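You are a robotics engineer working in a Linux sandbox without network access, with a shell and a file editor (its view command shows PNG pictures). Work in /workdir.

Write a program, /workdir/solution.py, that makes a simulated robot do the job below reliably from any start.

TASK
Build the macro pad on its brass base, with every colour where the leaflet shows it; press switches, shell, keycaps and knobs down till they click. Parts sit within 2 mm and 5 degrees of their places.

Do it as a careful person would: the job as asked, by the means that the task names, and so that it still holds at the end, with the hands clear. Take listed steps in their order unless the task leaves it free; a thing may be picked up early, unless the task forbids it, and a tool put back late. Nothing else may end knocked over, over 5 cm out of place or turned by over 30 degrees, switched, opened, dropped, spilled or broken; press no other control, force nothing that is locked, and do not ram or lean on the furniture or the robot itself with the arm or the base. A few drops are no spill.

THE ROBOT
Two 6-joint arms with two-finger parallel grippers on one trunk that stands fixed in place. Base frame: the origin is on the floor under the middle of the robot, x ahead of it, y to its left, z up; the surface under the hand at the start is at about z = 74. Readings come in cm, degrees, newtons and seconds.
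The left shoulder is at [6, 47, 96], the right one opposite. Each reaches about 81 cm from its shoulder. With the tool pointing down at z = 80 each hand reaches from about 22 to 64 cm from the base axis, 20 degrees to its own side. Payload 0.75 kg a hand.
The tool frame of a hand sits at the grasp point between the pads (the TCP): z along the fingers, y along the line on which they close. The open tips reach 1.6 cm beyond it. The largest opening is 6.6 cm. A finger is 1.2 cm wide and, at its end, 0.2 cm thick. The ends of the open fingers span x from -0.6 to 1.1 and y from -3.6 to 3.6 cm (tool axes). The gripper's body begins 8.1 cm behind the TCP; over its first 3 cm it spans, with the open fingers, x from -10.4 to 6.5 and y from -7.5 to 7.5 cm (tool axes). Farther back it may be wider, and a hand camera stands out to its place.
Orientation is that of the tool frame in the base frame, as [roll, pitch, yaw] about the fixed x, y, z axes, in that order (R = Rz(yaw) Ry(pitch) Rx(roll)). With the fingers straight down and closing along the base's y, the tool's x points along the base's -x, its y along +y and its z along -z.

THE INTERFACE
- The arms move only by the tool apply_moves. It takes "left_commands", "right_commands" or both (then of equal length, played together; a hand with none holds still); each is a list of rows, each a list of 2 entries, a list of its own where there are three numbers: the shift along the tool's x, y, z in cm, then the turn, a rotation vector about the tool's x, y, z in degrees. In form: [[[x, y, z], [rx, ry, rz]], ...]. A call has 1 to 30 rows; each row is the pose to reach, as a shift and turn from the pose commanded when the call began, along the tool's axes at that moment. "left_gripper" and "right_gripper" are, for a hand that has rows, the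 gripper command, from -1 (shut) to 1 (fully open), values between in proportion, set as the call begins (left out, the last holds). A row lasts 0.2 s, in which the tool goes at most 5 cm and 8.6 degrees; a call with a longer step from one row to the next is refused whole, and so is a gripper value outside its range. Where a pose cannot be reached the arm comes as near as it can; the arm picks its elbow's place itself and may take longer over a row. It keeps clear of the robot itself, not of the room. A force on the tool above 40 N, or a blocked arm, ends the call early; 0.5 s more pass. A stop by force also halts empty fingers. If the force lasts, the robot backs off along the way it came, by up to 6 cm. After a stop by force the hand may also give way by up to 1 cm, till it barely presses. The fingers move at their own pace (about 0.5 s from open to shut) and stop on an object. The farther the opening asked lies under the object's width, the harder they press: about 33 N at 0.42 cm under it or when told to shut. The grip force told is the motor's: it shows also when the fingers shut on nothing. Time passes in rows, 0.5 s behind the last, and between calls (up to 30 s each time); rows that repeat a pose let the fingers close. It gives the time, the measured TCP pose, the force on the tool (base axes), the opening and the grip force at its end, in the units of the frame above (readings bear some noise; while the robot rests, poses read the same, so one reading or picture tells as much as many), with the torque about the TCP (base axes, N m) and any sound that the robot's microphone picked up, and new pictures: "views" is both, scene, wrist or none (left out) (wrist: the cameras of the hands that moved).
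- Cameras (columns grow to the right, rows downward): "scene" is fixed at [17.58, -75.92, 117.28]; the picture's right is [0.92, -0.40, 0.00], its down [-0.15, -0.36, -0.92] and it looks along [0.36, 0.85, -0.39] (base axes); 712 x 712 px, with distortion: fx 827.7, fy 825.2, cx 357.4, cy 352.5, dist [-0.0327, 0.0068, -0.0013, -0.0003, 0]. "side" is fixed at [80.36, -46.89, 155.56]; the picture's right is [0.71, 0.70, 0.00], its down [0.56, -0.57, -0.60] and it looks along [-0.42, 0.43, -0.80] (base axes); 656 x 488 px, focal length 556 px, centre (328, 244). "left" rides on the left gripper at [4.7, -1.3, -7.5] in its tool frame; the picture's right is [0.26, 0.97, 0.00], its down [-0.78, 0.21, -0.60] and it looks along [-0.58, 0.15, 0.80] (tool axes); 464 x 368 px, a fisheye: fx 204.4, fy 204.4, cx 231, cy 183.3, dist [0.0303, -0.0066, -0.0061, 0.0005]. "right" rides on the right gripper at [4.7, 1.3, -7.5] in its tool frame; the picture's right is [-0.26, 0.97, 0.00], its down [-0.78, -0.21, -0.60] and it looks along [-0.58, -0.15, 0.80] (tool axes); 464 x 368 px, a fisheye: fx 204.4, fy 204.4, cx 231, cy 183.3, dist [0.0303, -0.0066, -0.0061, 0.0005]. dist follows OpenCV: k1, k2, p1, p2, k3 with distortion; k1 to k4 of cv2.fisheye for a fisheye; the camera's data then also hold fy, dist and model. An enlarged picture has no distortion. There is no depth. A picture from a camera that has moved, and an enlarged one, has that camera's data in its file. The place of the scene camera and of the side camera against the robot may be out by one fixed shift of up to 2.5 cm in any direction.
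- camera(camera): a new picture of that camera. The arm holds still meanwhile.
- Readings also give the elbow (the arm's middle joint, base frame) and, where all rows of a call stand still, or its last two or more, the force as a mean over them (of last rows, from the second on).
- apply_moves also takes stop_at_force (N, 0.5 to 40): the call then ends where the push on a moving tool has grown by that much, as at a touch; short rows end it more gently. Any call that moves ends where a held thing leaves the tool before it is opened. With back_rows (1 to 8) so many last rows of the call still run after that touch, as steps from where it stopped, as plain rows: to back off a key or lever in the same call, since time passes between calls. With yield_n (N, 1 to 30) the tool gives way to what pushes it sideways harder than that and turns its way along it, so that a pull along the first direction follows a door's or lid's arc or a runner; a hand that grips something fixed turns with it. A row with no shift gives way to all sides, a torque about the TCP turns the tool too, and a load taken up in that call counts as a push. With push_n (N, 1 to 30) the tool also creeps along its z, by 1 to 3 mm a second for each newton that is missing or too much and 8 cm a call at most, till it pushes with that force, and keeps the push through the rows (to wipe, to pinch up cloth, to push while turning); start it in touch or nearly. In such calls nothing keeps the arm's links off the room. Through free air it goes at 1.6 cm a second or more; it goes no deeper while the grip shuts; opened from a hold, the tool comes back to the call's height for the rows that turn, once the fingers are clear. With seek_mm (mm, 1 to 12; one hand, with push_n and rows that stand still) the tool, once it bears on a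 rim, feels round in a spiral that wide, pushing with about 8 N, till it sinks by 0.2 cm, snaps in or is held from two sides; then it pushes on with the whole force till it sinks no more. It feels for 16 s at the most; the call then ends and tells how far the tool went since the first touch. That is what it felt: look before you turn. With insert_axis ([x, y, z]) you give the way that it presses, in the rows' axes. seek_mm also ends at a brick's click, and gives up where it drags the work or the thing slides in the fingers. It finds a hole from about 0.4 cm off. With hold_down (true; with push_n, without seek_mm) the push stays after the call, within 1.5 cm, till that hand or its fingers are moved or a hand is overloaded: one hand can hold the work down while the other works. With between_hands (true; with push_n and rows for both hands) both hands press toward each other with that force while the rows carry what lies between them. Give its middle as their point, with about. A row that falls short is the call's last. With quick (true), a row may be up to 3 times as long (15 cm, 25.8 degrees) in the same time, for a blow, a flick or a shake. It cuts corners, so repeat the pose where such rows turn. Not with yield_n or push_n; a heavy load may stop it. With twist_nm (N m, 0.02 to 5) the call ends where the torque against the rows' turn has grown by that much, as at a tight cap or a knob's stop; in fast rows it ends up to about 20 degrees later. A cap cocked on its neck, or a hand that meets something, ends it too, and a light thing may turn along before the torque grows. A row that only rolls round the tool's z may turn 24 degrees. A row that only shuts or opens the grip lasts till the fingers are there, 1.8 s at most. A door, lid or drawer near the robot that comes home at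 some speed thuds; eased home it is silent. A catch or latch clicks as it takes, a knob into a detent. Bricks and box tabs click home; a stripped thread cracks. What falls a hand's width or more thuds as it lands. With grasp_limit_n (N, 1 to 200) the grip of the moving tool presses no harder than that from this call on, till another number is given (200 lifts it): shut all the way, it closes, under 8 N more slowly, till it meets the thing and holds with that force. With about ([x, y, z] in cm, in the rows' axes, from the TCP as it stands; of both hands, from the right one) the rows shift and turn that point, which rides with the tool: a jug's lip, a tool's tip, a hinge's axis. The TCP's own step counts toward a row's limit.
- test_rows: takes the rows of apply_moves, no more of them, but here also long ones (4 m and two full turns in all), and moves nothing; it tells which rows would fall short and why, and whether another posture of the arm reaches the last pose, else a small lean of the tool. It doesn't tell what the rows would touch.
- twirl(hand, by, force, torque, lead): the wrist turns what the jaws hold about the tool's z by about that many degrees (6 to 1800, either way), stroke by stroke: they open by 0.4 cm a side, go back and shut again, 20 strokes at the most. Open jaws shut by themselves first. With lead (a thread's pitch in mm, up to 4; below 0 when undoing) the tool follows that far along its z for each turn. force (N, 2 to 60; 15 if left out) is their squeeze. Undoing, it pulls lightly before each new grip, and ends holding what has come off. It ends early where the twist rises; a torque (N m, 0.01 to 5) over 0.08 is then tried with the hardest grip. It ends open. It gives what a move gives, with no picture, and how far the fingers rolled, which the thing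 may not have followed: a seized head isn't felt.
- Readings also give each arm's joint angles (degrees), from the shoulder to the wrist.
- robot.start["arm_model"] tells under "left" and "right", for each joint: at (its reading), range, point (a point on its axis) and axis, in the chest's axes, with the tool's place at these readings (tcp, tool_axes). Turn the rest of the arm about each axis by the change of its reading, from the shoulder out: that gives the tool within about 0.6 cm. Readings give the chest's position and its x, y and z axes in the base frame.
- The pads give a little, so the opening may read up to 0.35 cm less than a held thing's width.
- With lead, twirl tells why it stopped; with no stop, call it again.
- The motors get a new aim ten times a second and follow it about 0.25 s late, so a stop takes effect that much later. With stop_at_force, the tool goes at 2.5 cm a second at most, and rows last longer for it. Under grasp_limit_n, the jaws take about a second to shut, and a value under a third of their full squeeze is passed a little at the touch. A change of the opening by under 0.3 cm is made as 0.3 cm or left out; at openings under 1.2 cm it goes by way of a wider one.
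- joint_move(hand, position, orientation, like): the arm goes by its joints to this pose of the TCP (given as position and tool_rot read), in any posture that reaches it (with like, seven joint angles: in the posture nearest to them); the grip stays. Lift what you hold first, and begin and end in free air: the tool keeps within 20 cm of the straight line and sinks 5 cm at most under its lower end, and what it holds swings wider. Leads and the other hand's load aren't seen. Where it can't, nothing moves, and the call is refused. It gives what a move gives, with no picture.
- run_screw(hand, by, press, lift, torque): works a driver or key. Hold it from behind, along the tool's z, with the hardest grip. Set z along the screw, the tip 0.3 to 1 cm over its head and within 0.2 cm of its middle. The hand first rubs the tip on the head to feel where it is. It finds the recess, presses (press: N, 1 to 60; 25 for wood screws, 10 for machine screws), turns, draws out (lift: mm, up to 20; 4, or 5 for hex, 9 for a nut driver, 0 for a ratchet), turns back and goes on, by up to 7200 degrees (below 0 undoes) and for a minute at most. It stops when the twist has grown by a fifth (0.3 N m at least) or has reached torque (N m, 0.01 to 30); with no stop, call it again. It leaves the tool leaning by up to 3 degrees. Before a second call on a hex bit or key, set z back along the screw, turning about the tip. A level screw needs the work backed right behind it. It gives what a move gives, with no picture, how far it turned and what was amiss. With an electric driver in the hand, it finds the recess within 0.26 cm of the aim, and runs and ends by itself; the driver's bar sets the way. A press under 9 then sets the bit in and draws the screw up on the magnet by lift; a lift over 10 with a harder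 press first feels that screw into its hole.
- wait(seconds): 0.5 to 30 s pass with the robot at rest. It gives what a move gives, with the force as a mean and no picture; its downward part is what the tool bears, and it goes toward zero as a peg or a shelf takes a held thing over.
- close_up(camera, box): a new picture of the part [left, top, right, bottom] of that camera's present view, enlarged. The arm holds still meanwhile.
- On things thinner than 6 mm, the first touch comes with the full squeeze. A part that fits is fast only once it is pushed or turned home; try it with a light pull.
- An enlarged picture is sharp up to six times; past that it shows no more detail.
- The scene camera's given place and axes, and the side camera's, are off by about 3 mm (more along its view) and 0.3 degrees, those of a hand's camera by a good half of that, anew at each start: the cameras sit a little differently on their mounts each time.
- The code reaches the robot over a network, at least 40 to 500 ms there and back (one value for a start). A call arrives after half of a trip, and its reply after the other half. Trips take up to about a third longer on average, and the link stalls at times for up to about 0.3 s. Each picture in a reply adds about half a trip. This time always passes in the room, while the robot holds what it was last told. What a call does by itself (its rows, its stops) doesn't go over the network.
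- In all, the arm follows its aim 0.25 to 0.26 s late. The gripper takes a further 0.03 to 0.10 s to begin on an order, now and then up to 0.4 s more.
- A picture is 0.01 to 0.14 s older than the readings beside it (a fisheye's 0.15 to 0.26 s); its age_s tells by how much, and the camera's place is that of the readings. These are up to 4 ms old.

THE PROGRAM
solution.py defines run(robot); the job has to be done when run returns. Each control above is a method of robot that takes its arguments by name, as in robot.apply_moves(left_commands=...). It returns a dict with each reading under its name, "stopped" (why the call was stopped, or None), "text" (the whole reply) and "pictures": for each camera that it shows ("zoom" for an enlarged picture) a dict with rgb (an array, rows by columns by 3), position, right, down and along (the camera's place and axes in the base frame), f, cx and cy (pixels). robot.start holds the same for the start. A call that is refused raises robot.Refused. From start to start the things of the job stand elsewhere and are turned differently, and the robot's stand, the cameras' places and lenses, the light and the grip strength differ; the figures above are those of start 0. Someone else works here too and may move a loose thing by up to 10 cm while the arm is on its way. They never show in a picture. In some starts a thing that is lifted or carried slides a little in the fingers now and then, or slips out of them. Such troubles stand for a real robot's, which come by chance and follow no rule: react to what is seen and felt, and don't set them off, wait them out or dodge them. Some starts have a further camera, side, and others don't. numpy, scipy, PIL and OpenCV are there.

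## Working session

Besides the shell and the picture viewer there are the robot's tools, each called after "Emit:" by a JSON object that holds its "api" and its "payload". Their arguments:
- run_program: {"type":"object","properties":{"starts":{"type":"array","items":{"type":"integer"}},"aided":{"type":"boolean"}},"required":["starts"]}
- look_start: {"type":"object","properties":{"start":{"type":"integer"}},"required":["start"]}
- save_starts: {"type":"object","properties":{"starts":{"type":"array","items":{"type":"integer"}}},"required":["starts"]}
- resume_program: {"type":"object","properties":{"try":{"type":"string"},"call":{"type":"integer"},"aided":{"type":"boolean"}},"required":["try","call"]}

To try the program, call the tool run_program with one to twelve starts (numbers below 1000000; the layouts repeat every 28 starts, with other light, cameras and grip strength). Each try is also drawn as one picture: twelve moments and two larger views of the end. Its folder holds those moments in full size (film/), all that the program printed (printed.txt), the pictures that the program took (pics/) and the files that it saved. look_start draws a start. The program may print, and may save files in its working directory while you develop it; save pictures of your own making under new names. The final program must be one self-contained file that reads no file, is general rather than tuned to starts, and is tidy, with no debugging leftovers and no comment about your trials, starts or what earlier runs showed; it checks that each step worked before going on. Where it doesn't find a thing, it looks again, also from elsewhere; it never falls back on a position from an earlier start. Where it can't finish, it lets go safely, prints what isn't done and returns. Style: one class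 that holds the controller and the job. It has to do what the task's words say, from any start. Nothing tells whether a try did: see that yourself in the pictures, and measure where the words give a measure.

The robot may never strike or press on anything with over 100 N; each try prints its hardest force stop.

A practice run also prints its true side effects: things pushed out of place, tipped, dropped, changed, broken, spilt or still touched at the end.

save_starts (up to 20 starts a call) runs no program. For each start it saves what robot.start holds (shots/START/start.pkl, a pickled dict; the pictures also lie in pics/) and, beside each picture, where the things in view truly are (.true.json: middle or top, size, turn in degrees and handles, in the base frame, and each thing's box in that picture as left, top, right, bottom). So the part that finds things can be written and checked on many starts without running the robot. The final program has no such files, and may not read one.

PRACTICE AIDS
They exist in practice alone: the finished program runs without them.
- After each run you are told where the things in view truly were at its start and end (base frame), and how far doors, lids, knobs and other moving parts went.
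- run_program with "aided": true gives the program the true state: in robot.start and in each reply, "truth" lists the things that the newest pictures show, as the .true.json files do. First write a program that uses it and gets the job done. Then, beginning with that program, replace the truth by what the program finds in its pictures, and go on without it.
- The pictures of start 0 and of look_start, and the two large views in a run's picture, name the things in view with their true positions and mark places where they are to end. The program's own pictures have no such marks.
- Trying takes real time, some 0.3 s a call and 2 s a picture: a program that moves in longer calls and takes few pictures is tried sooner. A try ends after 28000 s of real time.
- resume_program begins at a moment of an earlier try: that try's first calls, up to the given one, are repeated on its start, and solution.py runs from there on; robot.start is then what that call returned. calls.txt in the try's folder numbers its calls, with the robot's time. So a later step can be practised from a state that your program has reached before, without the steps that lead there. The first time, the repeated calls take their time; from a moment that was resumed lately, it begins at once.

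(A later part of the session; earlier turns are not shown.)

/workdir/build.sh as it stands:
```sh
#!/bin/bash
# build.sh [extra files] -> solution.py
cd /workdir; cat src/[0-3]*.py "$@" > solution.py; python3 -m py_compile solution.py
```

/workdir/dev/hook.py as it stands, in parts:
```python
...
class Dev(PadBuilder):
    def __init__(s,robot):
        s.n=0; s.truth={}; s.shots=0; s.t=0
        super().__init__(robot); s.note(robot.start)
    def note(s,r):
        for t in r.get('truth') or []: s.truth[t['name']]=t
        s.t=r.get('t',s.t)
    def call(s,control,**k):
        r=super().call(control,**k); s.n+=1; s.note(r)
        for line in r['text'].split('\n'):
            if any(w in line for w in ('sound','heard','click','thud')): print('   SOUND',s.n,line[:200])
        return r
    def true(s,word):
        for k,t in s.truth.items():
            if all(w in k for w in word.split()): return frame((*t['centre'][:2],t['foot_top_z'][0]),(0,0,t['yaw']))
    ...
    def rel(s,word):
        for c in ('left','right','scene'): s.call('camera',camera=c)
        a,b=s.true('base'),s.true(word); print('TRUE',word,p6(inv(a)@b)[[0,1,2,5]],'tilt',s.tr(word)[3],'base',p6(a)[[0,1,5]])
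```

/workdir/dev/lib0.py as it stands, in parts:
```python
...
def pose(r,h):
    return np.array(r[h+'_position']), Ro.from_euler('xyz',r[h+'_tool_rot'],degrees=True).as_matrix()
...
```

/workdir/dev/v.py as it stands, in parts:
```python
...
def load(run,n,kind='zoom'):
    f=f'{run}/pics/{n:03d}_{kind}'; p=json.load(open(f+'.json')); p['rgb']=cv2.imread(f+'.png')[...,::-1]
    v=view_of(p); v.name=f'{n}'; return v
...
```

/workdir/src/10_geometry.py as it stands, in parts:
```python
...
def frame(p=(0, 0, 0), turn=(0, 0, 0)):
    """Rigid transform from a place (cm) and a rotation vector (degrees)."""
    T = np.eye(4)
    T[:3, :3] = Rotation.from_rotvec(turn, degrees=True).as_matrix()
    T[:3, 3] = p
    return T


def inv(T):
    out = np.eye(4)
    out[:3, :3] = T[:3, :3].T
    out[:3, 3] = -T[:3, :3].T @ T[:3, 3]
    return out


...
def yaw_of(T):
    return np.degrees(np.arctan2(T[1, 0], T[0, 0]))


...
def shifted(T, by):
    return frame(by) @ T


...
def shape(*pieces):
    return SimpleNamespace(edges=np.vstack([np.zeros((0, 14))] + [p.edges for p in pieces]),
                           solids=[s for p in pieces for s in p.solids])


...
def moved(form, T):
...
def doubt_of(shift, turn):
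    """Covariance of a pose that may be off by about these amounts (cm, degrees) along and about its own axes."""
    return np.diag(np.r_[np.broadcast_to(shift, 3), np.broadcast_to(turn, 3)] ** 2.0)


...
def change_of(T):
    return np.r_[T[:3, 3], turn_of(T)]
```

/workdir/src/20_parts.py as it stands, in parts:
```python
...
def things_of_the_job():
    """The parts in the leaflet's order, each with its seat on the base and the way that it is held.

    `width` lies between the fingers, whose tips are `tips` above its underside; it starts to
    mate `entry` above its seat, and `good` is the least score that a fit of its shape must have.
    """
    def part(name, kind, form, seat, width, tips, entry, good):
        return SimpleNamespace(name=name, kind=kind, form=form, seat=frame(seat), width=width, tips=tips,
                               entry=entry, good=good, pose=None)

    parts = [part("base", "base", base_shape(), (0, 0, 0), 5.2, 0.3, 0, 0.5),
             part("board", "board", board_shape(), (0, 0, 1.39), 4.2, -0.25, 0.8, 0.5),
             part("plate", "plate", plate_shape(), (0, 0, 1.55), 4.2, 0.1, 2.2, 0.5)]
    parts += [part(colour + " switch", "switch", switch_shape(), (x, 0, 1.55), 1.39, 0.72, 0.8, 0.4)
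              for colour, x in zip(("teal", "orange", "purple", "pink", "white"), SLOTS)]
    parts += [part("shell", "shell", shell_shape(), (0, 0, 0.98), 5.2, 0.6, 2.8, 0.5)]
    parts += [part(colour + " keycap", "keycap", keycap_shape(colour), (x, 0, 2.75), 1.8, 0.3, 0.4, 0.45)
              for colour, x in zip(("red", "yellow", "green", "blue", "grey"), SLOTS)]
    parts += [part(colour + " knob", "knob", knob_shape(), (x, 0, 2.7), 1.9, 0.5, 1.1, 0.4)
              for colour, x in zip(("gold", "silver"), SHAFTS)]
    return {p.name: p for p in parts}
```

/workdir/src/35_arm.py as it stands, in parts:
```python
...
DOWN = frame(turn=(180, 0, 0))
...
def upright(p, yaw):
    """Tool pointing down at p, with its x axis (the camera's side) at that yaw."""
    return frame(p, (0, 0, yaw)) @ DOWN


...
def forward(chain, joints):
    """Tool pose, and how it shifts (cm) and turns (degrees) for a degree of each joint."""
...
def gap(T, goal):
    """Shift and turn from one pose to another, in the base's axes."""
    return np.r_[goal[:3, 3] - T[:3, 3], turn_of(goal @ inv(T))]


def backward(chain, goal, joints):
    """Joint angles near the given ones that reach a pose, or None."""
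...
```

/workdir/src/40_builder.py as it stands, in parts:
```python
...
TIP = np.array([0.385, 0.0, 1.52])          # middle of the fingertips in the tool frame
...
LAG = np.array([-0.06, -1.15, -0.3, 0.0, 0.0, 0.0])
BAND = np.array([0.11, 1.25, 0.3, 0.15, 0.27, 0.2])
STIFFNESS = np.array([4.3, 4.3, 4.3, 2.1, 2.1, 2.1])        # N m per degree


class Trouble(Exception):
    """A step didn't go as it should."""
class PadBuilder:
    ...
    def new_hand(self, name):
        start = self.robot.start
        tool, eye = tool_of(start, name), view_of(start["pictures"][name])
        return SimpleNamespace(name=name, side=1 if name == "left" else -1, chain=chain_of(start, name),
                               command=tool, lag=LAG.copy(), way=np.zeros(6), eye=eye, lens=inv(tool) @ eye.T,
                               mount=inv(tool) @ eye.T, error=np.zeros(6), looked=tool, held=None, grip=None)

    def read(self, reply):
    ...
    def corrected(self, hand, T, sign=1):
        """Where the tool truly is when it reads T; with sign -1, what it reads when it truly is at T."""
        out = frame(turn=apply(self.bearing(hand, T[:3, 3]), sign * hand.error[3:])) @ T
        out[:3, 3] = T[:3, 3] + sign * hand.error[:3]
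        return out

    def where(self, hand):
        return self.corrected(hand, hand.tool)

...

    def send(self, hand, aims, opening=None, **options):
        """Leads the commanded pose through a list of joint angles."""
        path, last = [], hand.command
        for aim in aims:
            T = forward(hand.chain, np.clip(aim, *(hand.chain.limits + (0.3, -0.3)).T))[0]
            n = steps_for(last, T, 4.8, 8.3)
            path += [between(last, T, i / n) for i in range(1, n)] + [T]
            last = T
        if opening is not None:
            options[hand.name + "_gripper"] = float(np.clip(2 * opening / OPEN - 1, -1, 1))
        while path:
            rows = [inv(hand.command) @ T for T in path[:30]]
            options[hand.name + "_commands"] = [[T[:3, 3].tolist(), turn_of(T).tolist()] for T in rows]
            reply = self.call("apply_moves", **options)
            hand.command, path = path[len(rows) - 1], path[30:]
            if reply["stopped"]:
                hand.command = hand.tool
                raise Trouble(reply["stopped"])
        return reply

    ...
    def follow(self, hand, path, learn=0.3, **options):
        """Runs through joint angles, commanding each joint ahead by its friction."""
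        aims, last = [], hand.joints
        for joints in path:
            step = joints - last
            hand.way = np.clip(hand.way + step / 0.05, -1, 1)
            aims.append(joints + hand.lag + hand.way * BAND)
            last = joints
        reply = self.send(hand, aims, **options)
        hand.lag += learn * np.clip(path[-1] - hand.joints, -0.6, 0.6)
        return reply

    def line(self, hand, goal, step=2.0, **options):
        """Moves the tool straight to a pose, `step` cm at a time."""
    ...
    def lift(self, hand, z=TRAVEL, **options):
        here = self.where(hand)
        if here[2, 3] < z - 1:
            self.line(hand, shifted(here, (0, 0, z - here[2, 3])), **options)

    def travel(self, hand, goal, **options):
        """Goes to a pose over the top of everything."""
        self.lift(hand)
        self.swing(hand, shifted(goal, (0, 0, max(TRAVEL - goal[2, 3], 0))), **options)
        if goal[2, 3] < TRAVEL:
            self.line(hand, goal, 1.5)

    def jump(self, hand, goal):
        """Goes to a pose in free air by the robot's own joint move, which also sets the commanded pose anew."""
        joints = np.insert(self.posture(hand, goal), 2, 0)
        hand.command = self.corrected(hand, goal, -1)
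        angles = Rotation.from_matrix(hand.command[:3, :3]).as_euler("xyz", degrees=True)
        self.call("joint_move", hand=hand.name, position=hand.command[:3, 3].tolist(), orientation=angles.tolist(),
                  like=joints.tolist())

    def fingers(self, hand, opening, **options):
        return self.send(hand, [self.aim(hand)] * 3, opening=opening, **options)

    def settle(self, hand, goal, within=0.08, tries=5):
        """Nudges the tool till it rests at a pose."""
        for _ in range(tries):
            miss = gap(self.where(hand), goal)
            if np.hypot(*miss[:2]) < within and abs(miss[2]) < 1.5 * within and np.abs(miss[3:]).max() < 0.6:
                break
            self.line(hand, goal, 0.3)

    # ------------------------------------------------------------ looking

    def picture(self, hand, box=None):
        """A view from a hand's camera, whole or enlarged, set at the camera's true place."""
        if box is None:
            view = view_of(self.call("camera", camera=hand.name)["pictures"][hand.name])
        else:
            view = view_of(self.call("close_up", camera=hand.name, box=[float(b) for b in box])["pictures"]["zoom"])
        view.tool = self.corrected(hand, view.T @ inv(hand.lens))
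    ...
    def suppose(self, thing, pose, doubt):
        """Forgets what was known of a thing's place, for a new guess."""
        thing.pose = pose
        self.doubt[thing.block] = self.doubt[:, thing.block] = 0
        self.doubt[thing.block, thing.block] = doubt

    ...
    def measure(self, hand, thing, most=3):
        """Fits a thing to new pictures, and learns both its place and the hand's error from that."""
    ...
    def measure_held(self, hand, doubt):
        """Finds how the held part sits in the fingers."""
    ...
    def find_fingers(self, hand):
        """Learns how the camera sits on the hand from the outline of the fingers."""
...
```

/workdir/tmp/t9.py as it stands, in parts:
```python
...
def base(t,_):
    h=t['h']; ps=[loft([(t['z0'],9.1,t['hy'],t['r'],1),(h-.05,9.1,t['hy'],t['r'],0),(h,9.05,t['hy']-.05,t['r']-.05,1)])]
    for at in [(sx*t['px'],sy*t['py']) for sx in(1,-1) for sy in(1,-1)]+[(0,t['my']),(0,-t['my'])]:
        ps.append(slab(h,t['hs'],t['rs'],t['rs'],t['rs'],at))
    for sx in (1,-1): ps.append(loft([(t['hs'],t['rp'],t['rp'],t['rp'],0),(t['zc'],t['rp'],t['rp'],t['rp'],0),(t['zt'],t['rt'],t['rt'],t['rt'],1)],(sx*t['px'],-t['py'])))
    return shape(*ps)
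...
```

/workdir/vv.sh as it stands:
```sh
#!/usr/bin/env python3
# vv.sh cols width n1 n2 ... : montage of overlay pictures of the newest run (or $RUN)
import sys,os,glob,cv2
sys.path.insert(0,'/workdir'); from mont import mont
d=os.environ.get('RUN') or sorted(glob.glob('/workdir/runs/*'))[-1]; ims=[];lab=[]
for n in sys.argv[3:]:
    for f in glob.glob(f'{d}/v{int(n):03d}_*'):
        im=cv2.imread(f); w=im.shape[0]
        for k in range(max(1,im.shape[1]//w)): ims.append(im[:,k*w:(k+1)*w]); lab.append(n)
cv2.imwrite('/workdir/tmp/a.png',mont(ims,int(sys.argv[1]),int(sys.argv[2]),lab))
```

View /workdir/shots/9/pics/000_scene.png

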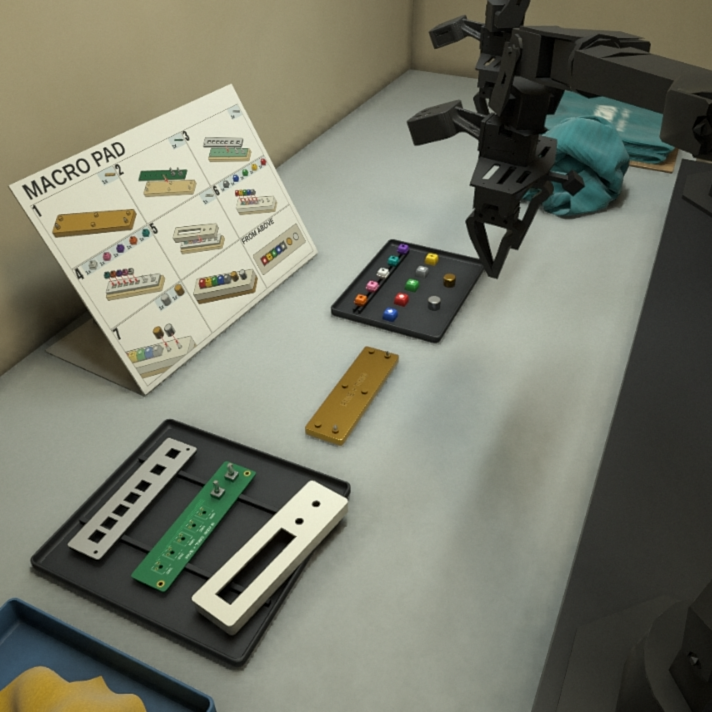

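```bash
cd /workdir && python3 - <<'E'
import re
s=open('src/40_builder.py').read()
s=s.replace("command=tool, lag=LAG.copy(), way=np.zeros(6),","command=tool, lag=LAG.copy(), band=BAND.copy(), way=np.zeros(6),")
s=s.replace("aims.append(joints + hand.lag + hand.way * BAND)","aims.append(joints + hand.lag + hand.way * hand.band)")
old=s[s.index("    def settle(self"):s.index("    # ------------------------------------------------------------ looking")]
new='''    def creep(self, hand, goal, learn=1.0, **options):
        """Makes one small step to a pose, if it can without the sticky elbow and without raising the shoulder."""
        miss = gap(hand.tool, self.corrected(hand, goal, -1)) / PRECISION
        rates = forward(hand.chain, hand.joints)[1] / PRECISION[:, None]
        for still in ([SHOULDER, ELBOW], [ELBOW], []):
            free = ~np.isin(range(6), still)
            step = np.zeros(6)
            step[free] = np.linalg.lstsq(rates[:, free], miss, rcond=None)[0]
            left = np.abs(miss - rates @ step)
            sinking = SHOULDER in still and miss[2] < -0.4
            if left.max() < 1.5 and not sinking:
                break
        moving = np.abs(step) > (0.015, 0.02, 0.02, 0.06, 0.03, 0.1)
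        hand.way[moving] = np.sign(step[moving])
        joints = hand.joints + step
        reply = self.send(hand, [np.where(moving, joints + hand.lag + hand.way * hand.band, self.aim(hand))], **options)
        short = learn * np.clip(joints - hand.joints, -0.5, 0.5) * moving
        hand.lag += 0.35 * short
        hand.band = np.clip(hand.band + 0.2 * short * hand.way, 0.3 * BAND, 1.6 * BAND)
        return reply

    def settle(self, hand, goal, within=0.04, tries=5):
        """Nudges the tool till it rests at a pose."""
        for _ in range(tries):
            miss = gap(self.where(hand), goal)
            if np.hypot(*miss[:2]) < within and abs(miss[2]) < 0.2 and np.abs(miss[3:]).max() < 1.2:
                break
            self.creep(hand, goal)

    def bear(self, hand, force, **options):
        """Pushes straight down from where the tool is: each joint is led ahead by its share of the load."""
        rates = forward(hand.chain, hand.joints)[1]
        give = -np.degrees(rates[2]) / 100 * force / STIFFNESS
        hand.way = np.sign(give) * (np.abs(give) > 0.05)
        start, aim = self.aim(hand), hand.joints + hand.lag + hand.way * hand.band + give
        return self.send(hand, [start + (aim - start) * share for share in (1 / 3, 2 / 3, 1, 1, 1)], **options)

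    def relax(self, hand, **options):
        """Leads every joint to where it stands, so that the tool presses on nothing."""
        hand.way = np.zeros(6)
        return self.send(hand, [hand.joints + hand.lag] * 2, **options)

'''
s=s.replace(old,new)
s=s.replace('''STIFFNESS = np.array([4.3, 4.3, 4.3, 2.1, 2.1, 2.1])        # N m per degree
''','''STIFFNESS = np.array([4.3, 4.3, 4.3, 2.1, 2.1, 2.1])        # N m per degree
SHOULDER, ELBOW = 1, 2
PRECISION = np.array([0.015, 0.015, 0.12, 0.7, 0.7, 0.3])   # how nearly a fine step should meet its pose
''')
open('src/40_builder.py','w').write(s)

h=open('dev/hook.py').read()
h=h.replace("s.n=0; s.truth={}; s.shots=0; s.t=0","s.n=0; s.truth={}; s.shots=0; s.t=0; s.log=[]; s.what=''")
h=h.replace("""s.n+=1; s.note(r)
""","""s.n+=1; s.note(r)
        if 'left_position' in r: s.log.append((s.n,control,[(x.joints,x.force,x.tool,x.command) for x in s.hands]))
""")
h+='''    def keep(s,tag):
        d={k:v for k,v in vars(s).items() if k!='robot'}
        for x in s.hands: x.eye.slopes=None
        pickle.dump(d,open(f'state_{tag}.pkl','wb')); print(f'== {tag}: call {s.n} t {s.t:.0f}')
def resumed(robot,path):
    b=Dev.__new__(Dev); vars(b).update(pickle.load(open('/workdir/runs/'+path+'.pkl','rb'))); b.robot=robot; b.read(robot.start); b.pics=0
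    new=things_of_the_job()
    for n,t in b.things.items():
        for k,v in vars(new.get(n,t)).items():
            if k not in('pose',) and not(n=='base' and k=='form') and (k in ('form','seat','width','tips','entry','good') or not hasattr(t,k)): setattr(t,k,v)
    return b
'''
open('dev/hook.py','w').write(h)
E
cat > tmp/lib7.py <<'E'
def grasp(t,turn): return frame((0,0,t.tips),(0,0,turn))@DOWN@frame(-TIP)
FLAT=doubt_of((.5,.5,.02),(.05,.05,2))
def sink(b,h,goal,z0,z1,step=.3,learn=1,tell=None):
    for z in np.linspace(z0,z1,int(np.ceil((z0-z1)/step))+1)[1:]:
        b.creep(h,shifted(goal,(0,0,z)),learn)
        if tell: tell(z)
def pick(b,h,t,turn,spare=1.2):
    top=t.form.edges[:,2].max()
    G=t.pose@grasp(t,turn); b.travel(h,shifted(G,(0,0,top-t.tips+2.5)),opening=min(t.width+spare,6.6)); b.measure(h,t)
    G=t.pose@grasp(t,turn); U=shifted(G,(0,0,1.3)); b.line(h,U,.7); b.settle(h,U,.1); b.measure(h,t)
    G=t.pose@grasp(t,turn); sink(b,h,G,1.3,0,.45); b.settle(h,G,.04,3); print('at',gap(G,b.where(h)),h.force)
    b.relax(h); b.fingers(h,0); print('grip',h.opening,h.force,gap(G,b.where(h)))
    h.held,h.grip=t,inv(b.where(h))@t.pose; b.line(h,shifted(b.where(h),(0,0,3)),.7); b.measure_held(h,doubt_of(.12,1.5))
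def put(b,h,t,off,err=(0,0,0),end=-.1):
    goal=lambda: b.pad.pose@frame(err)@t.seat@inv(h.grip)
    tell=lambda z: print(f'z {z:.2f}',change_of(inv(b.pad.pose@t.seat)@b.where(h)@h.grip),h.force,h.opening)
    b.travel(h,shifted(goal(),(0,0,t.entry+1.5))@frame(off)); b.measure_held(h,doubt_of(.08,1)); b.measure(h,b.pad)
    U=shifted(goal(),(0,0,t.entry+.5)); b.line(h,U,.6); b.settle(h,U,.06); b.measure(h,b.pad)
    U=shifted(goal(),(0,0,t.entry+.2)); b.settle(h,U,.03); tell(t.entry+.2)
    sink(b,h,goal(),t.entry+.2,end,.25,.3,tell)
def press(b,h,t,forces=(8,14,20,26)):
    for F in forces:
        try: r=b.bear(h,F)
        except Trouble as e: print('stop',e); break
        print('F',F,change_of(inv(b.pad.pose@t.seat)@b.where(h)@h.grip),h.force,h.opening)
def release(b,h,t):
    b.relax(h); b.fingers(h,t.width+1); h.held=None; b.line(h,shifted(b.where(h),(0,0,3)),.7); b.rel(t.name)
    b.pad.form=shape(b.pad.form,moved(t.form,t.seat))
def setup(b):
    L,R=b.hands
    b.jump(L,upright((32,30,90),90)); b.jump(R,upright((30,-25,90),-90))
    for h in b.hands:
        b.fingers(h,3.); f=b.find_fingers(h); b.fingers(h,6.6)
    for n,t in b.things.items(): b.suppose(t,b.true(n),FLAT)
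E
cat > tmp/e7.py <<'E'
def run(robot):
    b=Dev(robot); L,R=b.hands; setup(b); base=b.pad
    for p,yaw in ((0,3,10),90),((0,0,6),90):
        b.travel(L,upright(base.pose[:3,3]+p,yaw)); b.measure(L,base)
    G=base.pose@grasp(base,180); b.line(L,shifted(G,(0,0,1)),1); b.line(L,G,.4); b.fingers(L,0)
    for p in (33,15,74.05),(28,-2,74.05):
        b.line(L,frame(p,(0,0,-90))@grasp(base,180),1.,learn=0)
    b.relax(L)
    P=b.where(L)@inv(grasp(base,180)); b.suppose(base,frame((*P[:2,3],74),(0,0,yaw_of(P))),FLAT); b.fingers(L,6.6); b.lift(L,80); b.measure(L,base); print(L.error)
    b.keep('base')
    t=b.things['board']; pick(b,L,t,180); put(b,L,t,(0,-4,0)); press(b,L,t,(6,)); release(b,L,t); b.measure(L,base); b.keep('board')
    t=b.things['plate']; pick(b,L,t,180); b.keep('plate_held'); put(b,L,t,(0,-4,0)); press(b,L,t,(6,12)); release(b,L,t); b.measure(L,base)
    b.travel(L,upright((40,25,88),90)); b.keep('plate')
E
./build.sh src/40_builder.py dev/hook.py tmp/lib7.py tmp/e7.py
```

```text
(no output)
```

Emit:
{"api": "run_program", "payload": {"starts": [9], "aided": true}}

```text
start 9: the program crashed; ended at 100 s after 81 calls; force stops 0; side effects: mp base is still touched; mp base does not stay where it was left; picture: runs/020_start9/film.png
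truly, at the start (base frame, cm): green pad board middle [55.0, 41.5, 76.4], turned -90.0 degrees; silver pad plate middle [63.1, 41.5, 75.4], turned -90.0 degrees; cream pad shell middle [45.2, 41.8, 76.1], turned -101.0 degrees; teal pad switch middle [56.5, -15.7, 75.8], turned -90.0 degrees; orange pad switch middle [56.5, -3.1, 75.8], turned -90.0 degrees; purple pad switch middle [56.5, -19.9, 75.8], turned -90.0 degrees; pink pad switch middle [56.5, -7.3, 75.8], turned -90.0 degrees; white pad switch middle [56.5, -11.5, 75.8], turned -90.0 degrees; red pad keycap middle [51.5, -7.1, 75.0], turned -90.0 degrees; yellow pad keycap middle [51.5, -20.3, 75.0], turned -90.0 degrees; green pad keycap middle [51.5, -11.5, 75.0], turned -90.0 degrees; blue pad keycap middle [51.5, -2.7, 75.0], turned -90.0 degrees; grey pad keycap middle [51.5, -15.9, 75.0], turned -90.0 degrees; gold pad knob middle [46.5, -15.0, 75.1], turned -90.0 degrees; silver pad knob middle [46.5, -8.0, 75.1], turned -90.0 degrees; black key parts tray middle [51.5, -11.5, 74.7], turned -90.0 degrees
truly, at the end (base frame, cm): green pad board middle [54.9, 41.5, 76.4], turned -90.0 degrees; silver pad plate middle [63.1, 41.5, 75.4], turned -90.0 degrees; cream pad shell middle [45.2, 41.8, 76.1], turned -101.0 degrees; teal pad switch middle [56.5, -15.7, 75.8], turned -90.0 degrees; orange pad switch middle [56.5, -3.1, 75.8], turned -90.0 degrees; purple pad switch middle [56.5, -19.9, 75.8], turned -90.0 degrees; pink pad switch middle [56.5, -7.3, 75.8], turned -90.0 degrees; white pad switch middle [56.5, -11.5, 75.8], turned -90.0 degrees; red pad keycap middle [51.5, -7.1, 75.0], turned -90.0 degrees; yellow pad keycap middle [51.5, -20.3, 75.0], turned -90.0 degrees; green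 pad keycap middle [51.5, -11.5, 75.0], turned -90.0 degrees; blue pad keycap middle [51.5, -2.7, 75.0], turned -90.0 degrees; grey pad keycap middle [51.5, -15.9, 75.0], turned -90.0 degrees; gold pad knob middle [46.5, -15.0, 75.1], turned -90.0 degrees; silver pad knob middle [46.5, -8.0, 75.1], turned -90.0 degrees; brass pad base middle [27.4, 0.6, 77.0], turned -89.0 degrees
0.16 -1.84  0.26 -0.05] 0.36 n383 0.5s
  [51] v7 held board [ 24.78  -1.43  77.52   0.07  -0.23 -90.47] d [-0.01  0.02  0.01  0.36 -0.2  -0.58] 0.04 n375 0.4s
  [53] v8 base [ 28.73  -1.37  74.2    0.25  -0.46 -89.95] d [ 0.07 -0.01  0.2   0.25 -0.46  0.17] 0.79 n452 0.1s
  [60] v9 base [ 28.62  -1.35  74.02  -0.06  -0.04 -90.09] d [-0.05  0.01  0.01 -0.06 -0.04 -0.04] 0.60 n192 0.2s
z 1.00 [ 0.11 -0.03  1.13  0.04 -0.11 -0.08] [ 0.5 -0.9  0. ] 0.0
z 0.78 [ 0.1   0.04  0.89  0.04 -0.21 -0.08] [ 0.1 -0.5  0.1] 0.0
z 0.56 [-0.02 -0.01  0.56 -0.07  0.18  0.13] [ 0.4 -1.2  1.2] 0.0
z 0.34 [ 0.01  0.01  0.33 -0.07  0.09  0.13] [-1.2  0.9  0.9] 0.0
z 0.12 [-0.01 -0.    0.05 -0.07  0.19  0.13] [-0.6  3.1  0.4] 0.0
z -0.10 [-0.04 -0.01 -0.16 -0.17  0.29  0.13] [-1.7  2.4  1. ] 0.0
F 6 [-0.13 -0.03 -0.5  -0.17  0.39  0.14] [ 1.  -1.9 10.7] 0.0
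TRUE board [-42.03  27.54   1.    -1.  ] tilt 0 base [ 28.1  -1.  -89. ]
  [80] v10 base [ 28.69  -1.35  74.03  -0.01   0.08 -89.99] d [ 0.02  0.    0.02 -0.01  0.08  0.06] 0.12 n1458 0.7s
== board: call 80 t 96
Traceback (most recent call last):
  File "solution.py", line 952, in run
    t=b.things['plate']; pick(b,L,t,180); b.keep('plate_held'); put(b,L,t,(0,-4,0)); press(b,L,t,(6,12)); release(b,L,t); b.measure(L,base)
                         ~~~~^^^^^^^^^^^
  File "solution.py", line 915, in pick
    G=t.pose@grasp(t,turn); b.travel(h,shifted(G,(0,0,top-t.tips+2.5)),opening=min(t.width+spare,6.6)); b.measure(h,t)
                            ~~~~~~~~^^^^^^^^^^^^^^^^^^^^^^^^^^^^^^^^^^^^^^^^^^^^^^^^^^^^^^^^^^^^^^^^^^
  File "solution.py", line 694, in travel
    self.lift(hand)
    ~~~~~~~~~^^^^^^
  File "solution.py", line 690, in lift
    self.line(hand, shifted(here, (0, 0, z - here[2, 3])), **options)
    ~~~~~~~~~^^^^^^^^^^^^^^^^^^^^^^^^^^^^^^^^^^^^^^^^^^^^^^^^^^^^^^^^
  File "solution.py", line 676, in line
    return self.follow(hand, path[1:], **options)
           ~~~~~~~~~~~^^^^^^^^^^^^^^^^^^^^^^^^^^^
  File "solution.py", line 664, in follow
    reply = self.send(hand, aims, **options)
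  File "solution.py", line 649, in send
    raise Trouble(reply["stopped"])
<run_path>.Trouble: stopped in row 4 (left hand): the arm was blocked (hand on something outside); the commanded pose is now the measured one
```

```bash
cd /workdir && head -20 runs/020_start9/printed.txt | cut -c1-200; ./vv.sh 3 330 4 5 6
```

```text
  [12] v1 base [ 48.88  15.29  74.44  -1.75   1.45 -86.7 ] d [-0.12  0.29  0.44 -1.71  1.5   3.28] 0.59 n1067 1.1s
  [17] v2 base [ 48.97  15.3   74.08   0.88   0.45 -89.06] d [-0.04 -0.04  0.08  0.88  0.45 -0.31] 0.71 n1186 0.2s
  [27] v3 base [ 28.64  -1.35  74.05   0.17   0.14 -90.05] d [-0.04 -0.03  0.05  0.17  0.14 -0.33] 0.65 n1179 0.3s
[-0.01 -0.15 -0.46  2.01 -1.22 -2.89]
== base: call 27 t 38
  [32] v4 board [ 54.94  41.52  74.96   0.22   0.08 -89.79] d [-0.06  0.02 -0.24  0.22  0.08  0.21] 0.79 n772 0.2s
  [35] v5 board [ 54.99  41.53  75.19   0.06   0.1  -89.48] d [ 0.02  0.03 -0.    0.06  0.1   0.33] 0.73 n762 0.2s
at [ 0.01 -0.05  0.08  0.08 -0.25 -0.02] [ 1.4  0.  -2.6]
grip 0.0 [-2.4 -0.2 -0.6] [ 0.04 -0.06  0.3  -0.02 -0.45 -0.02]
  [46] v6 held board [ 55.1   41.56  78.04  -1.83   0.37 -89.76] d [ 0.07  0.02 -0.16 -1.84  0.26 -0.05] 0.36 n383 0.5s
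  [51] v7 held board [ 24.78  -1.43  77.52   0.07  -0.23 -90.47] d [-0.01  0.02  0.01  0.36 -0.2  -0.58] 0.04 n375 0.4s
  [53] v8 base [ 28.73  -1.37  74.2    0.25  -0.46 -89.95] d [ 0.07 -0.01  0.2   0.25 -0.46  0.17] 0.79 n452 0.1s
  [60] v9 base [ 28.62  -1.35  74.02  -0.06  -0.04 -90.09] d [-0.05  0.01  0.01 -0.06 -0.04 -0.04] 0.60 n192 0.2s
z 1.00 [ 0.11 -0.03  1.13  0.04 -0.11 -0.08] [ 0.5 -0.9  0. ] 0.0
z 0.78 [ 0.1   0.04  0.89  0.04 -0.21 -0.08] [ 0.1 -0.5  0.1] 0.0
z 0.56 [-0.02 -0.01  0.56 -0.07  0.18  0.13] [ 0.4 -1.2  1.2] 0.0
z 0.34 [ 0.01  0.01  0.33 -0.07  0.09  0.13] [-1.2  0.9  0.9] 0.0
z 0.12 [-0.01 -0.    0.05 -0.07  0.19  0.13] [-0.6  3.1  0.4] 0.0
z -0.10 [-0.04 -0.01 -0.16 -0.17  0.29  0.13] [-1.7  2.4  1. ] 0.0
F 6 [-0.13 -0.03 -0.5  -0.17  0.39  0.14] [ 1.  -1.9 10.7] 0.0
```

View /workdir/tmp/a.png

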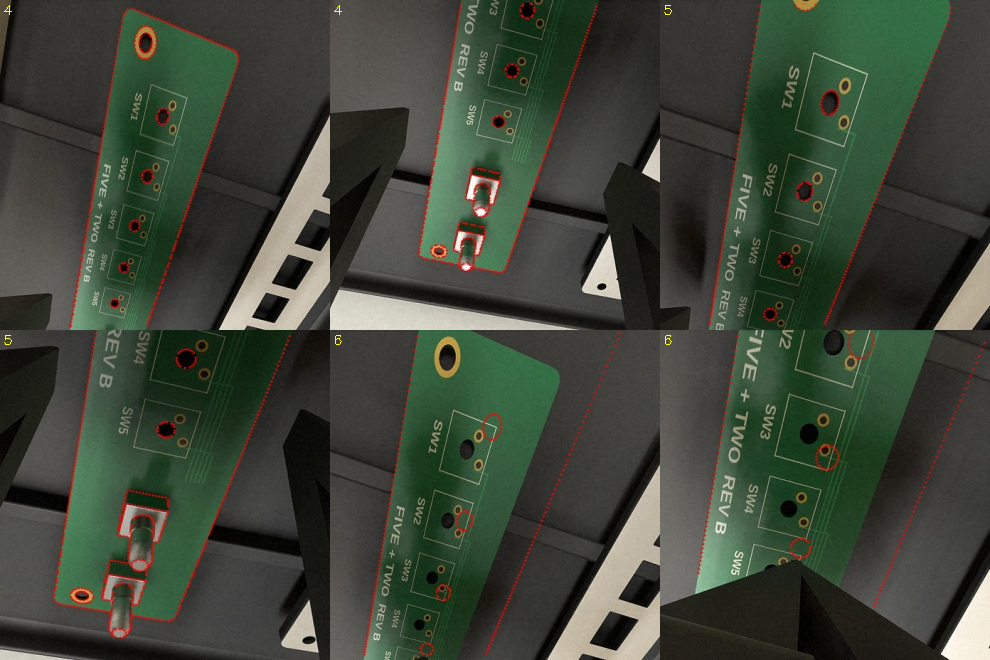

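```bash
cd /workdir && cat > dev/lg.py <<'E'
import sys,glob,os,pickle
sys.path.insert(0,'/workdir')
from dev.v import *
def state(run,tag=None):
    f=f'{run}/state_{tag}.pkl' if tag else max(glob.glob(run+'/state_*.pkl'),key=os.path.getmtime)
    return pickle.load(open(f,'rb'))
def rows(d,k,a=0,b=10**9):
    h=d['hands'][k]
    for n,c,H in d['log']:
        if a<=n<=b and c=='apply_moves':
            q,F,T,C=H[k]; yield n,q,F,T,C
if __name__=='__main__':
    run=sys.argv[1] if '/' in sys.argv[1] else sorted(glob.glob('runs/*'))[-1]
    d=state(run); k=int(sys.argv[2]); h=d['hands'][k]; L=[r for r in d['log']]; prev=None
    for i,(n,c,H) in enumerate(L):
        if not int(sys.argv[3])<=n<=int(sys.argv[4]) or c!='apply_moves': continue
        q,F,T,_=H[k]; C=L[i+1][2][k][3] if i+1<len(L) else h.command; aim=backward(h.chain,C,q)
        print(n,T[:3,3],'dq',(q-prev) if prev is not None else '', 'aim-q',aim-q,F); prev=q
E
python3 dev/lg.py - 0 32 45;  python3 dev/lg.py - 0 54 74
```

```text
33 [54.97 41.3  77.99] dq  aim-q [ 0.1  -0.19 -0.16 -0.05 -0.24  0.26] [1.1 0.4 1.6]
36 [55.02 41.23 77.49] dq [ 0.04  0.57  0.01  0.12 -0.7   0.16] aim-q [-0.18 -0.28 -0.17  0.17 -0.1   0.28] [1.5 0.8 0.7]
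37 [55.02 41.25 77.16] dq [-0.02  0.36  0.04  0.01 -0.4   0.06] aim-q [-0.18 -0.19 -0.2   0.16 -0.08  0.22] [0.5 0.  1.5]
38 [54.93 41.27 76.64] dq [-0.02  0.55  0.11  0.05 -0.45 -0.07] aim-q [-0.18 -0.22 -0.31  0.11 -0.09  0.3 ] [-0.1 -0.7  1.3]
39 [54.91 41.32 76.58] dq [-0.06  0.08 -0.02  0.02  0.04  0.03] aim-q [-0.13 -0.3  -0.29  0.09 -0.31  0.27] [-1.7 -0.8 -0.2]
40 [54.87 41.34 76.45] dq [-0.03  0.13  0.04  0.03 -0.08  0.25] aim-q [ 0.16 -0.43 -0.33  0.06 -0.38  0.02] [-2.   0.4  1.6]
41 [55.   41.23 76.77] dq [ 0.18 -0.35 -0.06 -0.2   0.03 -0.09] aim-q [ 0.03 -2.65 -0.27 -0.01 -0.43 -0.33] [ 1.4  0.  -2.6]
42 [55.07 41.21 76.96] dq [-0.01 -0.28  0.12  0.07 -0.15  0.06] aim-q [-0.03 -1.16 -0.53 -0.01  0.08 -0.07] [-1.3 -0.8 -0.4]
43 [55.03 41.22 76.99] dq [-0.01 -0.04  0.02  0.01  0.13 -0.12] aim-q [-0.02 -1.12 -0.55 -0.02 -0.05  0.05] [-2.4 -0.2 -0.6]
44 [55.09 41.26 80.  ] dq [-0.06 -3.06 -0.8  -0.07  3.95  0.09] aim-q [ 0.03 -2.82 -0.42 -0.09 -0.02  0.3 ] [-0.5 -0.3 -2.4]
54 [28.68 -1.56 78.55] dq  aim-q [-0.07 -0.19 -1.16 -0.18  0.68 -0.12] [-1.4  5.2  1.1]
55 [28.82 -1.82 78.47] dq [-0.04  0.57 -0.96  0.08  0.21 -0.17] aim-q [-0.02 -0.76 -0.2  -0.26 -0.73  0.06] [-2.6  3.8 -0.5]
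56 [28.65 -1.52 78.52] dq [ 0.05 -0.07  0.05 -0.08  0.96  0.11] aim-q [ 0.16 -2.88 -0.25 -0.19  0.06  0.46] [-0.5  0.7 -2. ]
57 [28.79 -1.74 78.6 ] dq [-0.05 -0.   -0.18  0.06 -0.45  0.11] aim-q [-0.03 -2.88 -0.07 -0.25 -0.53  0.35] [ 0.9 -1.8 -1.8]
58 [28.75 -1.68 78.7 ] dq [ 0.02 -0.18  0.15 -0.04  0.12  0.14] aim-q [ 0.18 -2.7  -0.22 -0.21  0.3   0.21] [ 1.5 -1.9 -2.2]
61 [28.79 -1.75 78.37] dq [-0.01  0.25  0.18  0.02 -0.75 -0.33] aim-q [ 0.24 -0.21 -0.4  -0.24  0.06  0.06] [ 0.7 -1.2  1.7]
62 [28.63 -1.56 78.16] dq [ 0.07  0.1   0.26 -0.01  0.18  0.08] aim-q [ 0.21 -0.3  -0.67 -0.26  0.48  0.54] [-1.5  1.   0.3]
63 [28.71 -1.71 78.37] dq [ 0.13 -0.13 -0.2  -0.41 -0.05  0.29] aim-q [ 0.08 -2.91 -0.46  0.12 -0.29  0.25] [ 0.9 -0.3 -1.4]
64 [28.63 -1.72 78.47] dq [-0.04 -0.13  0.06  0.34  0.1  -0.17] aim-q [-0.13 -2.78 -0.52  0.14  0.43 -0.03] [ 1.3 -2.6 -1.9]
65 [28.67 -1.77 78.5 ] dq [-0.02 -0.13  0.2   0.03 -0.38 -0.04] aim-q [-0.16 -0.03 -0.71  0.11  0.1   0.01] [ 0.5 -0.9  0. ]
66 [28.74 -1.76 78.26] dq [-0.09  0.21  0.09  0.04 -0.39 -0.11] aim-q [-0.11  0.04 -0.81  0.07  0.25  0.12] [ 0.1 -0.5  0.1]
67 [28.69 -1.65 77.92] dq [ 0.02  0.38 -0.03 -0.06  0.06  0.25] aim-q [-0.13 -0.13 -0.78  0.13  0.19  0.35] [ 0.4 -1.2  1.2]
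68 [28.71 -1.68 77.69] dq [-0.02  0.23  0.02  0.04 -0.34 -0.04] aim-q [-0.11 -0.12 -0.79  0.09  0.09 -0.12] [-1.2  0.9  0.9]
69 [28.7  -1.66 77.41] dq [ 0.01  0.3  -0.01 -0.04 -0.2   0.03] aim-q [-0.13 -0.2  -0.79  0.13  0.07 -0.17] [-0.6  3.1  0.4]
70 [28.69 -1.63 77.2 ] dq [-0.02  0.24 -0.04  0.06 -0.07 -0.05] aim-q [-0.1  -0.22 -0.75  0.07 -0.05 -0.15] [-1.7  2.4  1. ]
71 [28.67 -1.54 76.86] dq [-0.01  0.23  0.27 -0.04 -0.4   0.  ] aim-q [ 0.04  0.38 -0.11  0.08  0.64  0.19] [ 1.  -1.9 10.7]
72 [28.65 -1.52 76.86] dq [-0.   -0.12  0.25  0.04 -0.22 -0.03] aim-q [ 0.04 -1.36 -0.76  0.01  0.46  0.21] [ 0.8 -2.8  2.1]
73 [28.68 -1.49 76.91] dq [-0.    0.12 -0.35 -0.13  0.5   0.06] aim-q [ 0.04 -1.49 -0.4   0.13 -0.04  0.15] [ 0.1  3.  -2.7]
74 [28.24 -0.69 77.41] dq [ 0.06 -0.16 -0.6  -0.03  3.77  0.58] aim-q [-0.03 -5.55 -0.77  0.01  0.17 -0.07] [  1.5  -1.8 -11.2]
```

```bash
cd /workdir && python3 - <<'E'
s=open('src/40_builder.py').read()
s=s.replace('''    def send(self, hand, aims, opening=None, **options):
        """Leads the commanded pose through a list of joint angles."""''','''    def send(self, hand, aims, opening=None, rest=2, **options):
        """Leads the commanded pose through a list of joint angles, and lets the arm come to rest."""''')
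s=s.replace('''            last = T
        if opening''','''            last = T
        path += [last] * rest
        if opening''')
old=s[s.index("    def creep(self"):s.index("    def bear(self")]
new='''    def creep(self, hand, goal, learn=1.0, **options):
        """Makes one small step to a pose, if it can without the sticky elbow and without raising the shoulder."""
        miss = gap(hand.tool, self.corrected(hand, goal, -1)) / PRECISION
        rates = forward(hand.chain, hand.joints)[1] / PRECISION[:, None]
        for still in ([ELBOW], [SHOULDER, ELBOW], [SHOULDER], []):
            free = ~np.isin(range(6), still)
            step = np.zeros(6)
            step[free] = np.linalg.lstsq(rates[:, free], miss, rcond=None)[0]
            if step[SHOULDER] >= 0 and np.abs(miss - rates @ step).max() < 2:
                break
        moving = np.abs(step) > (0.02, 0.02, 0.02, 0.15, 0.04, 0.12)
        hand.way[moving] = np.sign(step[moving])
        joints = hand.joints + step
        reply = self.send(hand, [np.where(moving, joints + hand.lag + hand.way * hand.band, self.aim(hand))], **options)
        short = learn * np.clip(joints - hand.joints, -0.5, 0.5) * moving
        hand.lag += 0.35 * short
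        hand.band = np.clip(hand.band + 0.2 * short * hand.way, 0.3 * BAND, 1.6 * BAND)
        return reply

'''
s=s.replace(old,new)
s=s.replace("PRECISION = np.array([0.015, 0.015, 0.12, 0.7, 0.7, 0.3]) ","PRECISION = np.array([0.015, 0.015, 0.2, 0.7, 0.7, 0.3])  ")
s=s.replace("for share in (1 / 3, 2 / 3, 1, 1, 1)]","for share in (1 / 3, 2 / 3, 1)]").replace("[hand.joints + hand.lag] * 2, **options","[hand.joints + hand.lag], **options").replace("[self.aim(hand)] * 3, opening=opening,","[self.aim(hand)], opening=opening, rest=3,")
open('src/40_builder.py','w').write(s)
s=open('src/20_parts.py').read()
s=s.replace("4.2, -0.25, 0.8","4.2, -0.4, 0.8").replace("(0, 0, 1.55), 4.2, 0.1, 2.2","(0, 0, 1.55), 4.2, -0.2, 2.2")
open('src/20_parts.py','w').write(s)
s=open('tmp/lib7.py').read()
a=s.index('def pick'); e=s.index('def press')
s=s[:a]+'''def pick(b,h,t,turn,spare=1.2):
    top=t.form.edges[:,2].max()
    G=t.pose@grasp(t,turn); b.travel(h,shifted(G,(0,0,top-t.tips+2.5)),opening=min(t.width+spare,6.6)); b.measure(h,t)
    G=t.pose@grasp(t,turn); U=shifted(G,(0,0,1.8)); b.line(h,U,.7); b.measure(h,t)
    G=t.pose@grasp(t,turn); sink(b,h,G,1.8,0,.4,tell=lambda z:print('  p',round(z,2),gap(G,b.where(h)),h.force))
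    b.fingers(h,0); print('grip',h.opening,h.force,gap(G,b.where(h)))
    if h.opening<t.width-.5: raise Trouble('missed')
    h.held,h.grip=t,inv(b.where(h))@t.pose; b.line(h,shifted(b.where(h),(0,0,3)),.7); b.measure_held(h,doubt_of(.12,1.5))
def put(b,h,t,off,err=(0,0,0),end=-.1):
    goal=lambda: b.pad.pose@frame(err)@t.seat@inv(h.grip)
    tell=lambda z: print(f'z {z:.2f}',change_of(inv(b.pad.pose@t.seat)@b.where(h)@h.grip),h.force,h.opening)
    b.travel(h,shifted(goal(),(0,0,t.entry+2))@frame(off)); b.measure_held(h,doubt_of(.08,1)); b.measure(h,b.pad)
    U=shifted(goal(),(0,0,t.entry+1.1)); b.line(h,U,.6); b.measure(h,b.pad)
    sink(b,h,goal(),t.entry+1.1,t.entry,.25,1,tell)
    sink(b,h,goal(),t.entry,end,.3,.3,tell)
'''+s[e:]
open('tmp/lib7.py','w').write(s)
E
./build.sh src/40_builder.py dev/hook.py tmp/lib7.py tmp/e7.py
```

```text
(no output)
```

Emit:
{"api": "run_program", "payload": {"starts": [9], "aided": true}}

```text
start 9: the program ran to its end; ended at 169 s after 123 calls; force stops 0; side effects: none; picture: runs/021_start9/film.png
truly, at the start (base frame, cm): green pad board middle [55.0, 41.5, 76.4], turned -90.0 degrees; silver pad plate middle [63.1, 41.5, 75.4], turned -90.0 degrees; cream pad shell middle [45.2, 41.8, 76.1], turned -101.0 degrees; teal pad switch middle [56.5, -15.7, 75.8], turned -90.0 degrees; orange pad switch middle [56.5, -3.1, 75.8], turned -90.0 degrees; purple pad switch middle [56.5, -19.9, 75.8], turned -90.0 degrees; pink pad switch middle [56.5, -7.3, 75.8], turned -90.0 degrees; white pad switch middle [56.5, -11.5, 75.8], turned -90.0 degrees; red pad keycap middle [51.5, -7.1, 75.0], turned -90.0 degrees; yellow pad keycap middle [51.5, -20.3, 75.0], turned -90.0 degrees; green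 pad keycap middle [51.5, -11.5, 75.0], turned -90.0 degrees; blue pad keycap middle [51.5, -2.7, 75.0], turned -90.0 degrees; grey pad keycap middle [51.5, -15.9, 75.0], turned -90.0 degrees; gold pad knob middle [46.5, -15.0, 75.1], turned -90.0 degrees; silver pad knob middle [46.5, -8.0, 75.1], turned -90.0 degrees; black key parts tray middle [51.5, -11.5, 74.7], turned -90.0 degrees
truly, at the end (base frame, cm): green pad board middle [28.4, -1.7, 76.7], turned -90.0 degrees; silver pad plate middle [28.4, -1.8, 76.0], turned -90.0 degrees; cream pad shell middle [45.2, 41.8, 76.1], turned -101.0 degrees; teal pad switch middle [56.5, -15.7, 75.8], turned -90.0 degrees; orange pad switch middle [56.5, -3.1, 75.8], turned -90.0 degrees; purple pad switch middle [56.5, -19.9, 75.8], turned -90.0 degrees; pink pad switch middle [56.5, -7.3, 75.8], turned -90.0 degrees; white pad switch middle [56.5, -11.5, 75.8], turned -90.0 degrees; red pad keycap middle [51.5, -7.1, 75.0], turned -90.0 degrees; yellow pad keycap middle [51.5, -20.3, 75.0], turned -90.0 degrees; green pad keycap middle [51.5, -11.5, 75.0], turned -90.0 degrees; blue pad keycap middle [51.5, -2.7, 75.0], turned -90.0 degrees; grey pad keycap middle [51.5, -15.9, 75.0], turned -90.0 degrees; gold pad knob middle [46.5, -15.0, 75.1], turned -90.0 degrees; silver pad knob middle [46.5, -8.0, 75.1], turned -90.0 degrees; black case parts tray middle [55.0, 41.5, 74.7], turned -90.0 degrees
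0.  0.  1.5 0. ] tilt 0 base [ 28.4  -1.7 -90. ]
  [71] v10 base [ 28.54  -1.3   74.07  -0.06   0.5  -89.93] d [-0.04 -0.03  0.06 -0.06  0.5  -0.  ] 0.72 n1577 0.2s
== board: call 71 t 98
  [76] v11 plate [ 63.12  41.41  75.    -0.32  -0.07 -90.44] d [ 0.02 -0.09 -0.2  -0.32 -0.07 -0.43] 0.88 n924 0.2s
  [79] v12 plate [ 63.11  41.47  75.18  -0.01  -0.04 -90.38] d [-0.    0.02 -0.02 -0.   -0.04  0.01] 0.88 n811 0.1s
  p 1.44 [-0.21 -0.05  1.21  0.01  0.51  0.09] [-0.8 -0.3  0.6]
  p 1.08 [ 0.01 -0.02  0.93 -0.09  0.02 -0.21] [0.9 0.4 0.7]
  p 0.72 [-0.05  0.02  0.57 -0.09  0.32 -0.01] [-6.5  0.4  1.5]
  p 0.36 [-0.14  0.03  0.23  0.01  0.61  0.19] [-5.9  0.9  1.1]
  p 0.0 [ 0.13  0.    0.07 -0.09 -0.18 -0.21] [ 2.2 -0.5  1. ]
grip 4.09 [0.1 0.9 2.5] [ 0.11 -0.02  0.04 -0.19 -0.08 -0.22]
  [88] v13 held plate [ 63.13  41.4   78.04  -0.02   0.37 -90.4 ] d [ 0.1  -0.02 -0.   -0.02  0.07 -0.02] 0.87 n783 0.2s
== plate_held: call 88 t 122
  [93] v14 held plate [ 24.54  -1.2   80.    -0.6   -0.07 -90.02] d [-0.   -0.   -0.   -0.    0.01 -0.03] 0.81 n784 0.2s
  [95] v15 base [ 28.62  -1.26  74.21   0.34  -0.31 -89.98] d [ 0.03  0.01  0.19  0.34 -0.31  0.1 ] 0.75 n519 0.2s
  [98] v16 base [ 28.57  -1.29  74.03  -0.16  -0.06 -90.34] d [-0.02 -0.02  0.01 -0.17 -0.05 -0.28] 0.58 n286 0.4s
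z 3.08 [-0.    0.05  3.26  0.02 -0.02  0.07] [-1.3  4.   0.2] 4.09
z 2.86 [ 0.14  0.07  3.09  0.12 -0.32 -0.04] [-0.8  2.   1.1] 4.09
z 2.64 [ 0.03 -0.05  2.63 -0.07  0.09 -0.33] [-0.3  2.1  1.6] 4.09
z 2.42 [-0.03  0.04  2.4  -0.07  0.28 -0.12] [-1.   2.9  0.4] 4.09
z 2.20 [-0.08 -0.    2.11 -0.18  0.47  0.18] [-2.   4.8  1.2] 4.09
z 1.91 [ 0.12  0.08  2.09  0.02 -0.02 -0.03] [-0.6  2.5  1.3] 4.09
z 1.62 [ 0.01  0.03  1.69 -0.07  0.29 -0.22] [-1.7  3.6 -0.2] 4.09
z 1.34 [-0.04  0.    1.47 -0.17  0.49 -0.21] [-2.4  4.1 -0.1] 4.09
z 1.05 [-0.03  0.02  1.13 -0.27  0.59 -0.21] [-1.6  3.4  1.9] 4.09
z 0.76 [ 0.01  0.03  0.89 -0.18  0.47  0.18] [-0.7  0.8  0.8] 4.09
z 0.48 [ 0.07  0.02  0.66 -0.18  0.38 -0.02] [-0.1  0.5  0.9] 4.09
z 0.19 [ 0.01  0.03  0.29 -0.18  0.48 -0.02] [-0.4  1.2  1.7] 4.09
z -0.10 [ 0.05  0.03  0.09 -0.17  0.48 -0.12] [0.2 1.8 3.6] 4.09
F 6 [ 0.04  0.04  0.06 -0.17  0.48 -0.12] [ 2.  -2.7 13.6] 4.09
F 12 [ 0.04  0.04  0.06 -0.07  0.38 -0.12] [ 1.9 -4.2 17.3] 4.09
TRUE plate [0.1 0.  1.7 0. ] tilt 0 base [ 28.4  -1.7 -90. ]
  [121] v17 base [ 28.56  -1.3   74.06   0.1    0.4  -90.37] d [-0.03 -0.03  0.04  0.1   0.4  -0.15] 0.69 n1792 0.3s
== plate: call 123 t 168
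```

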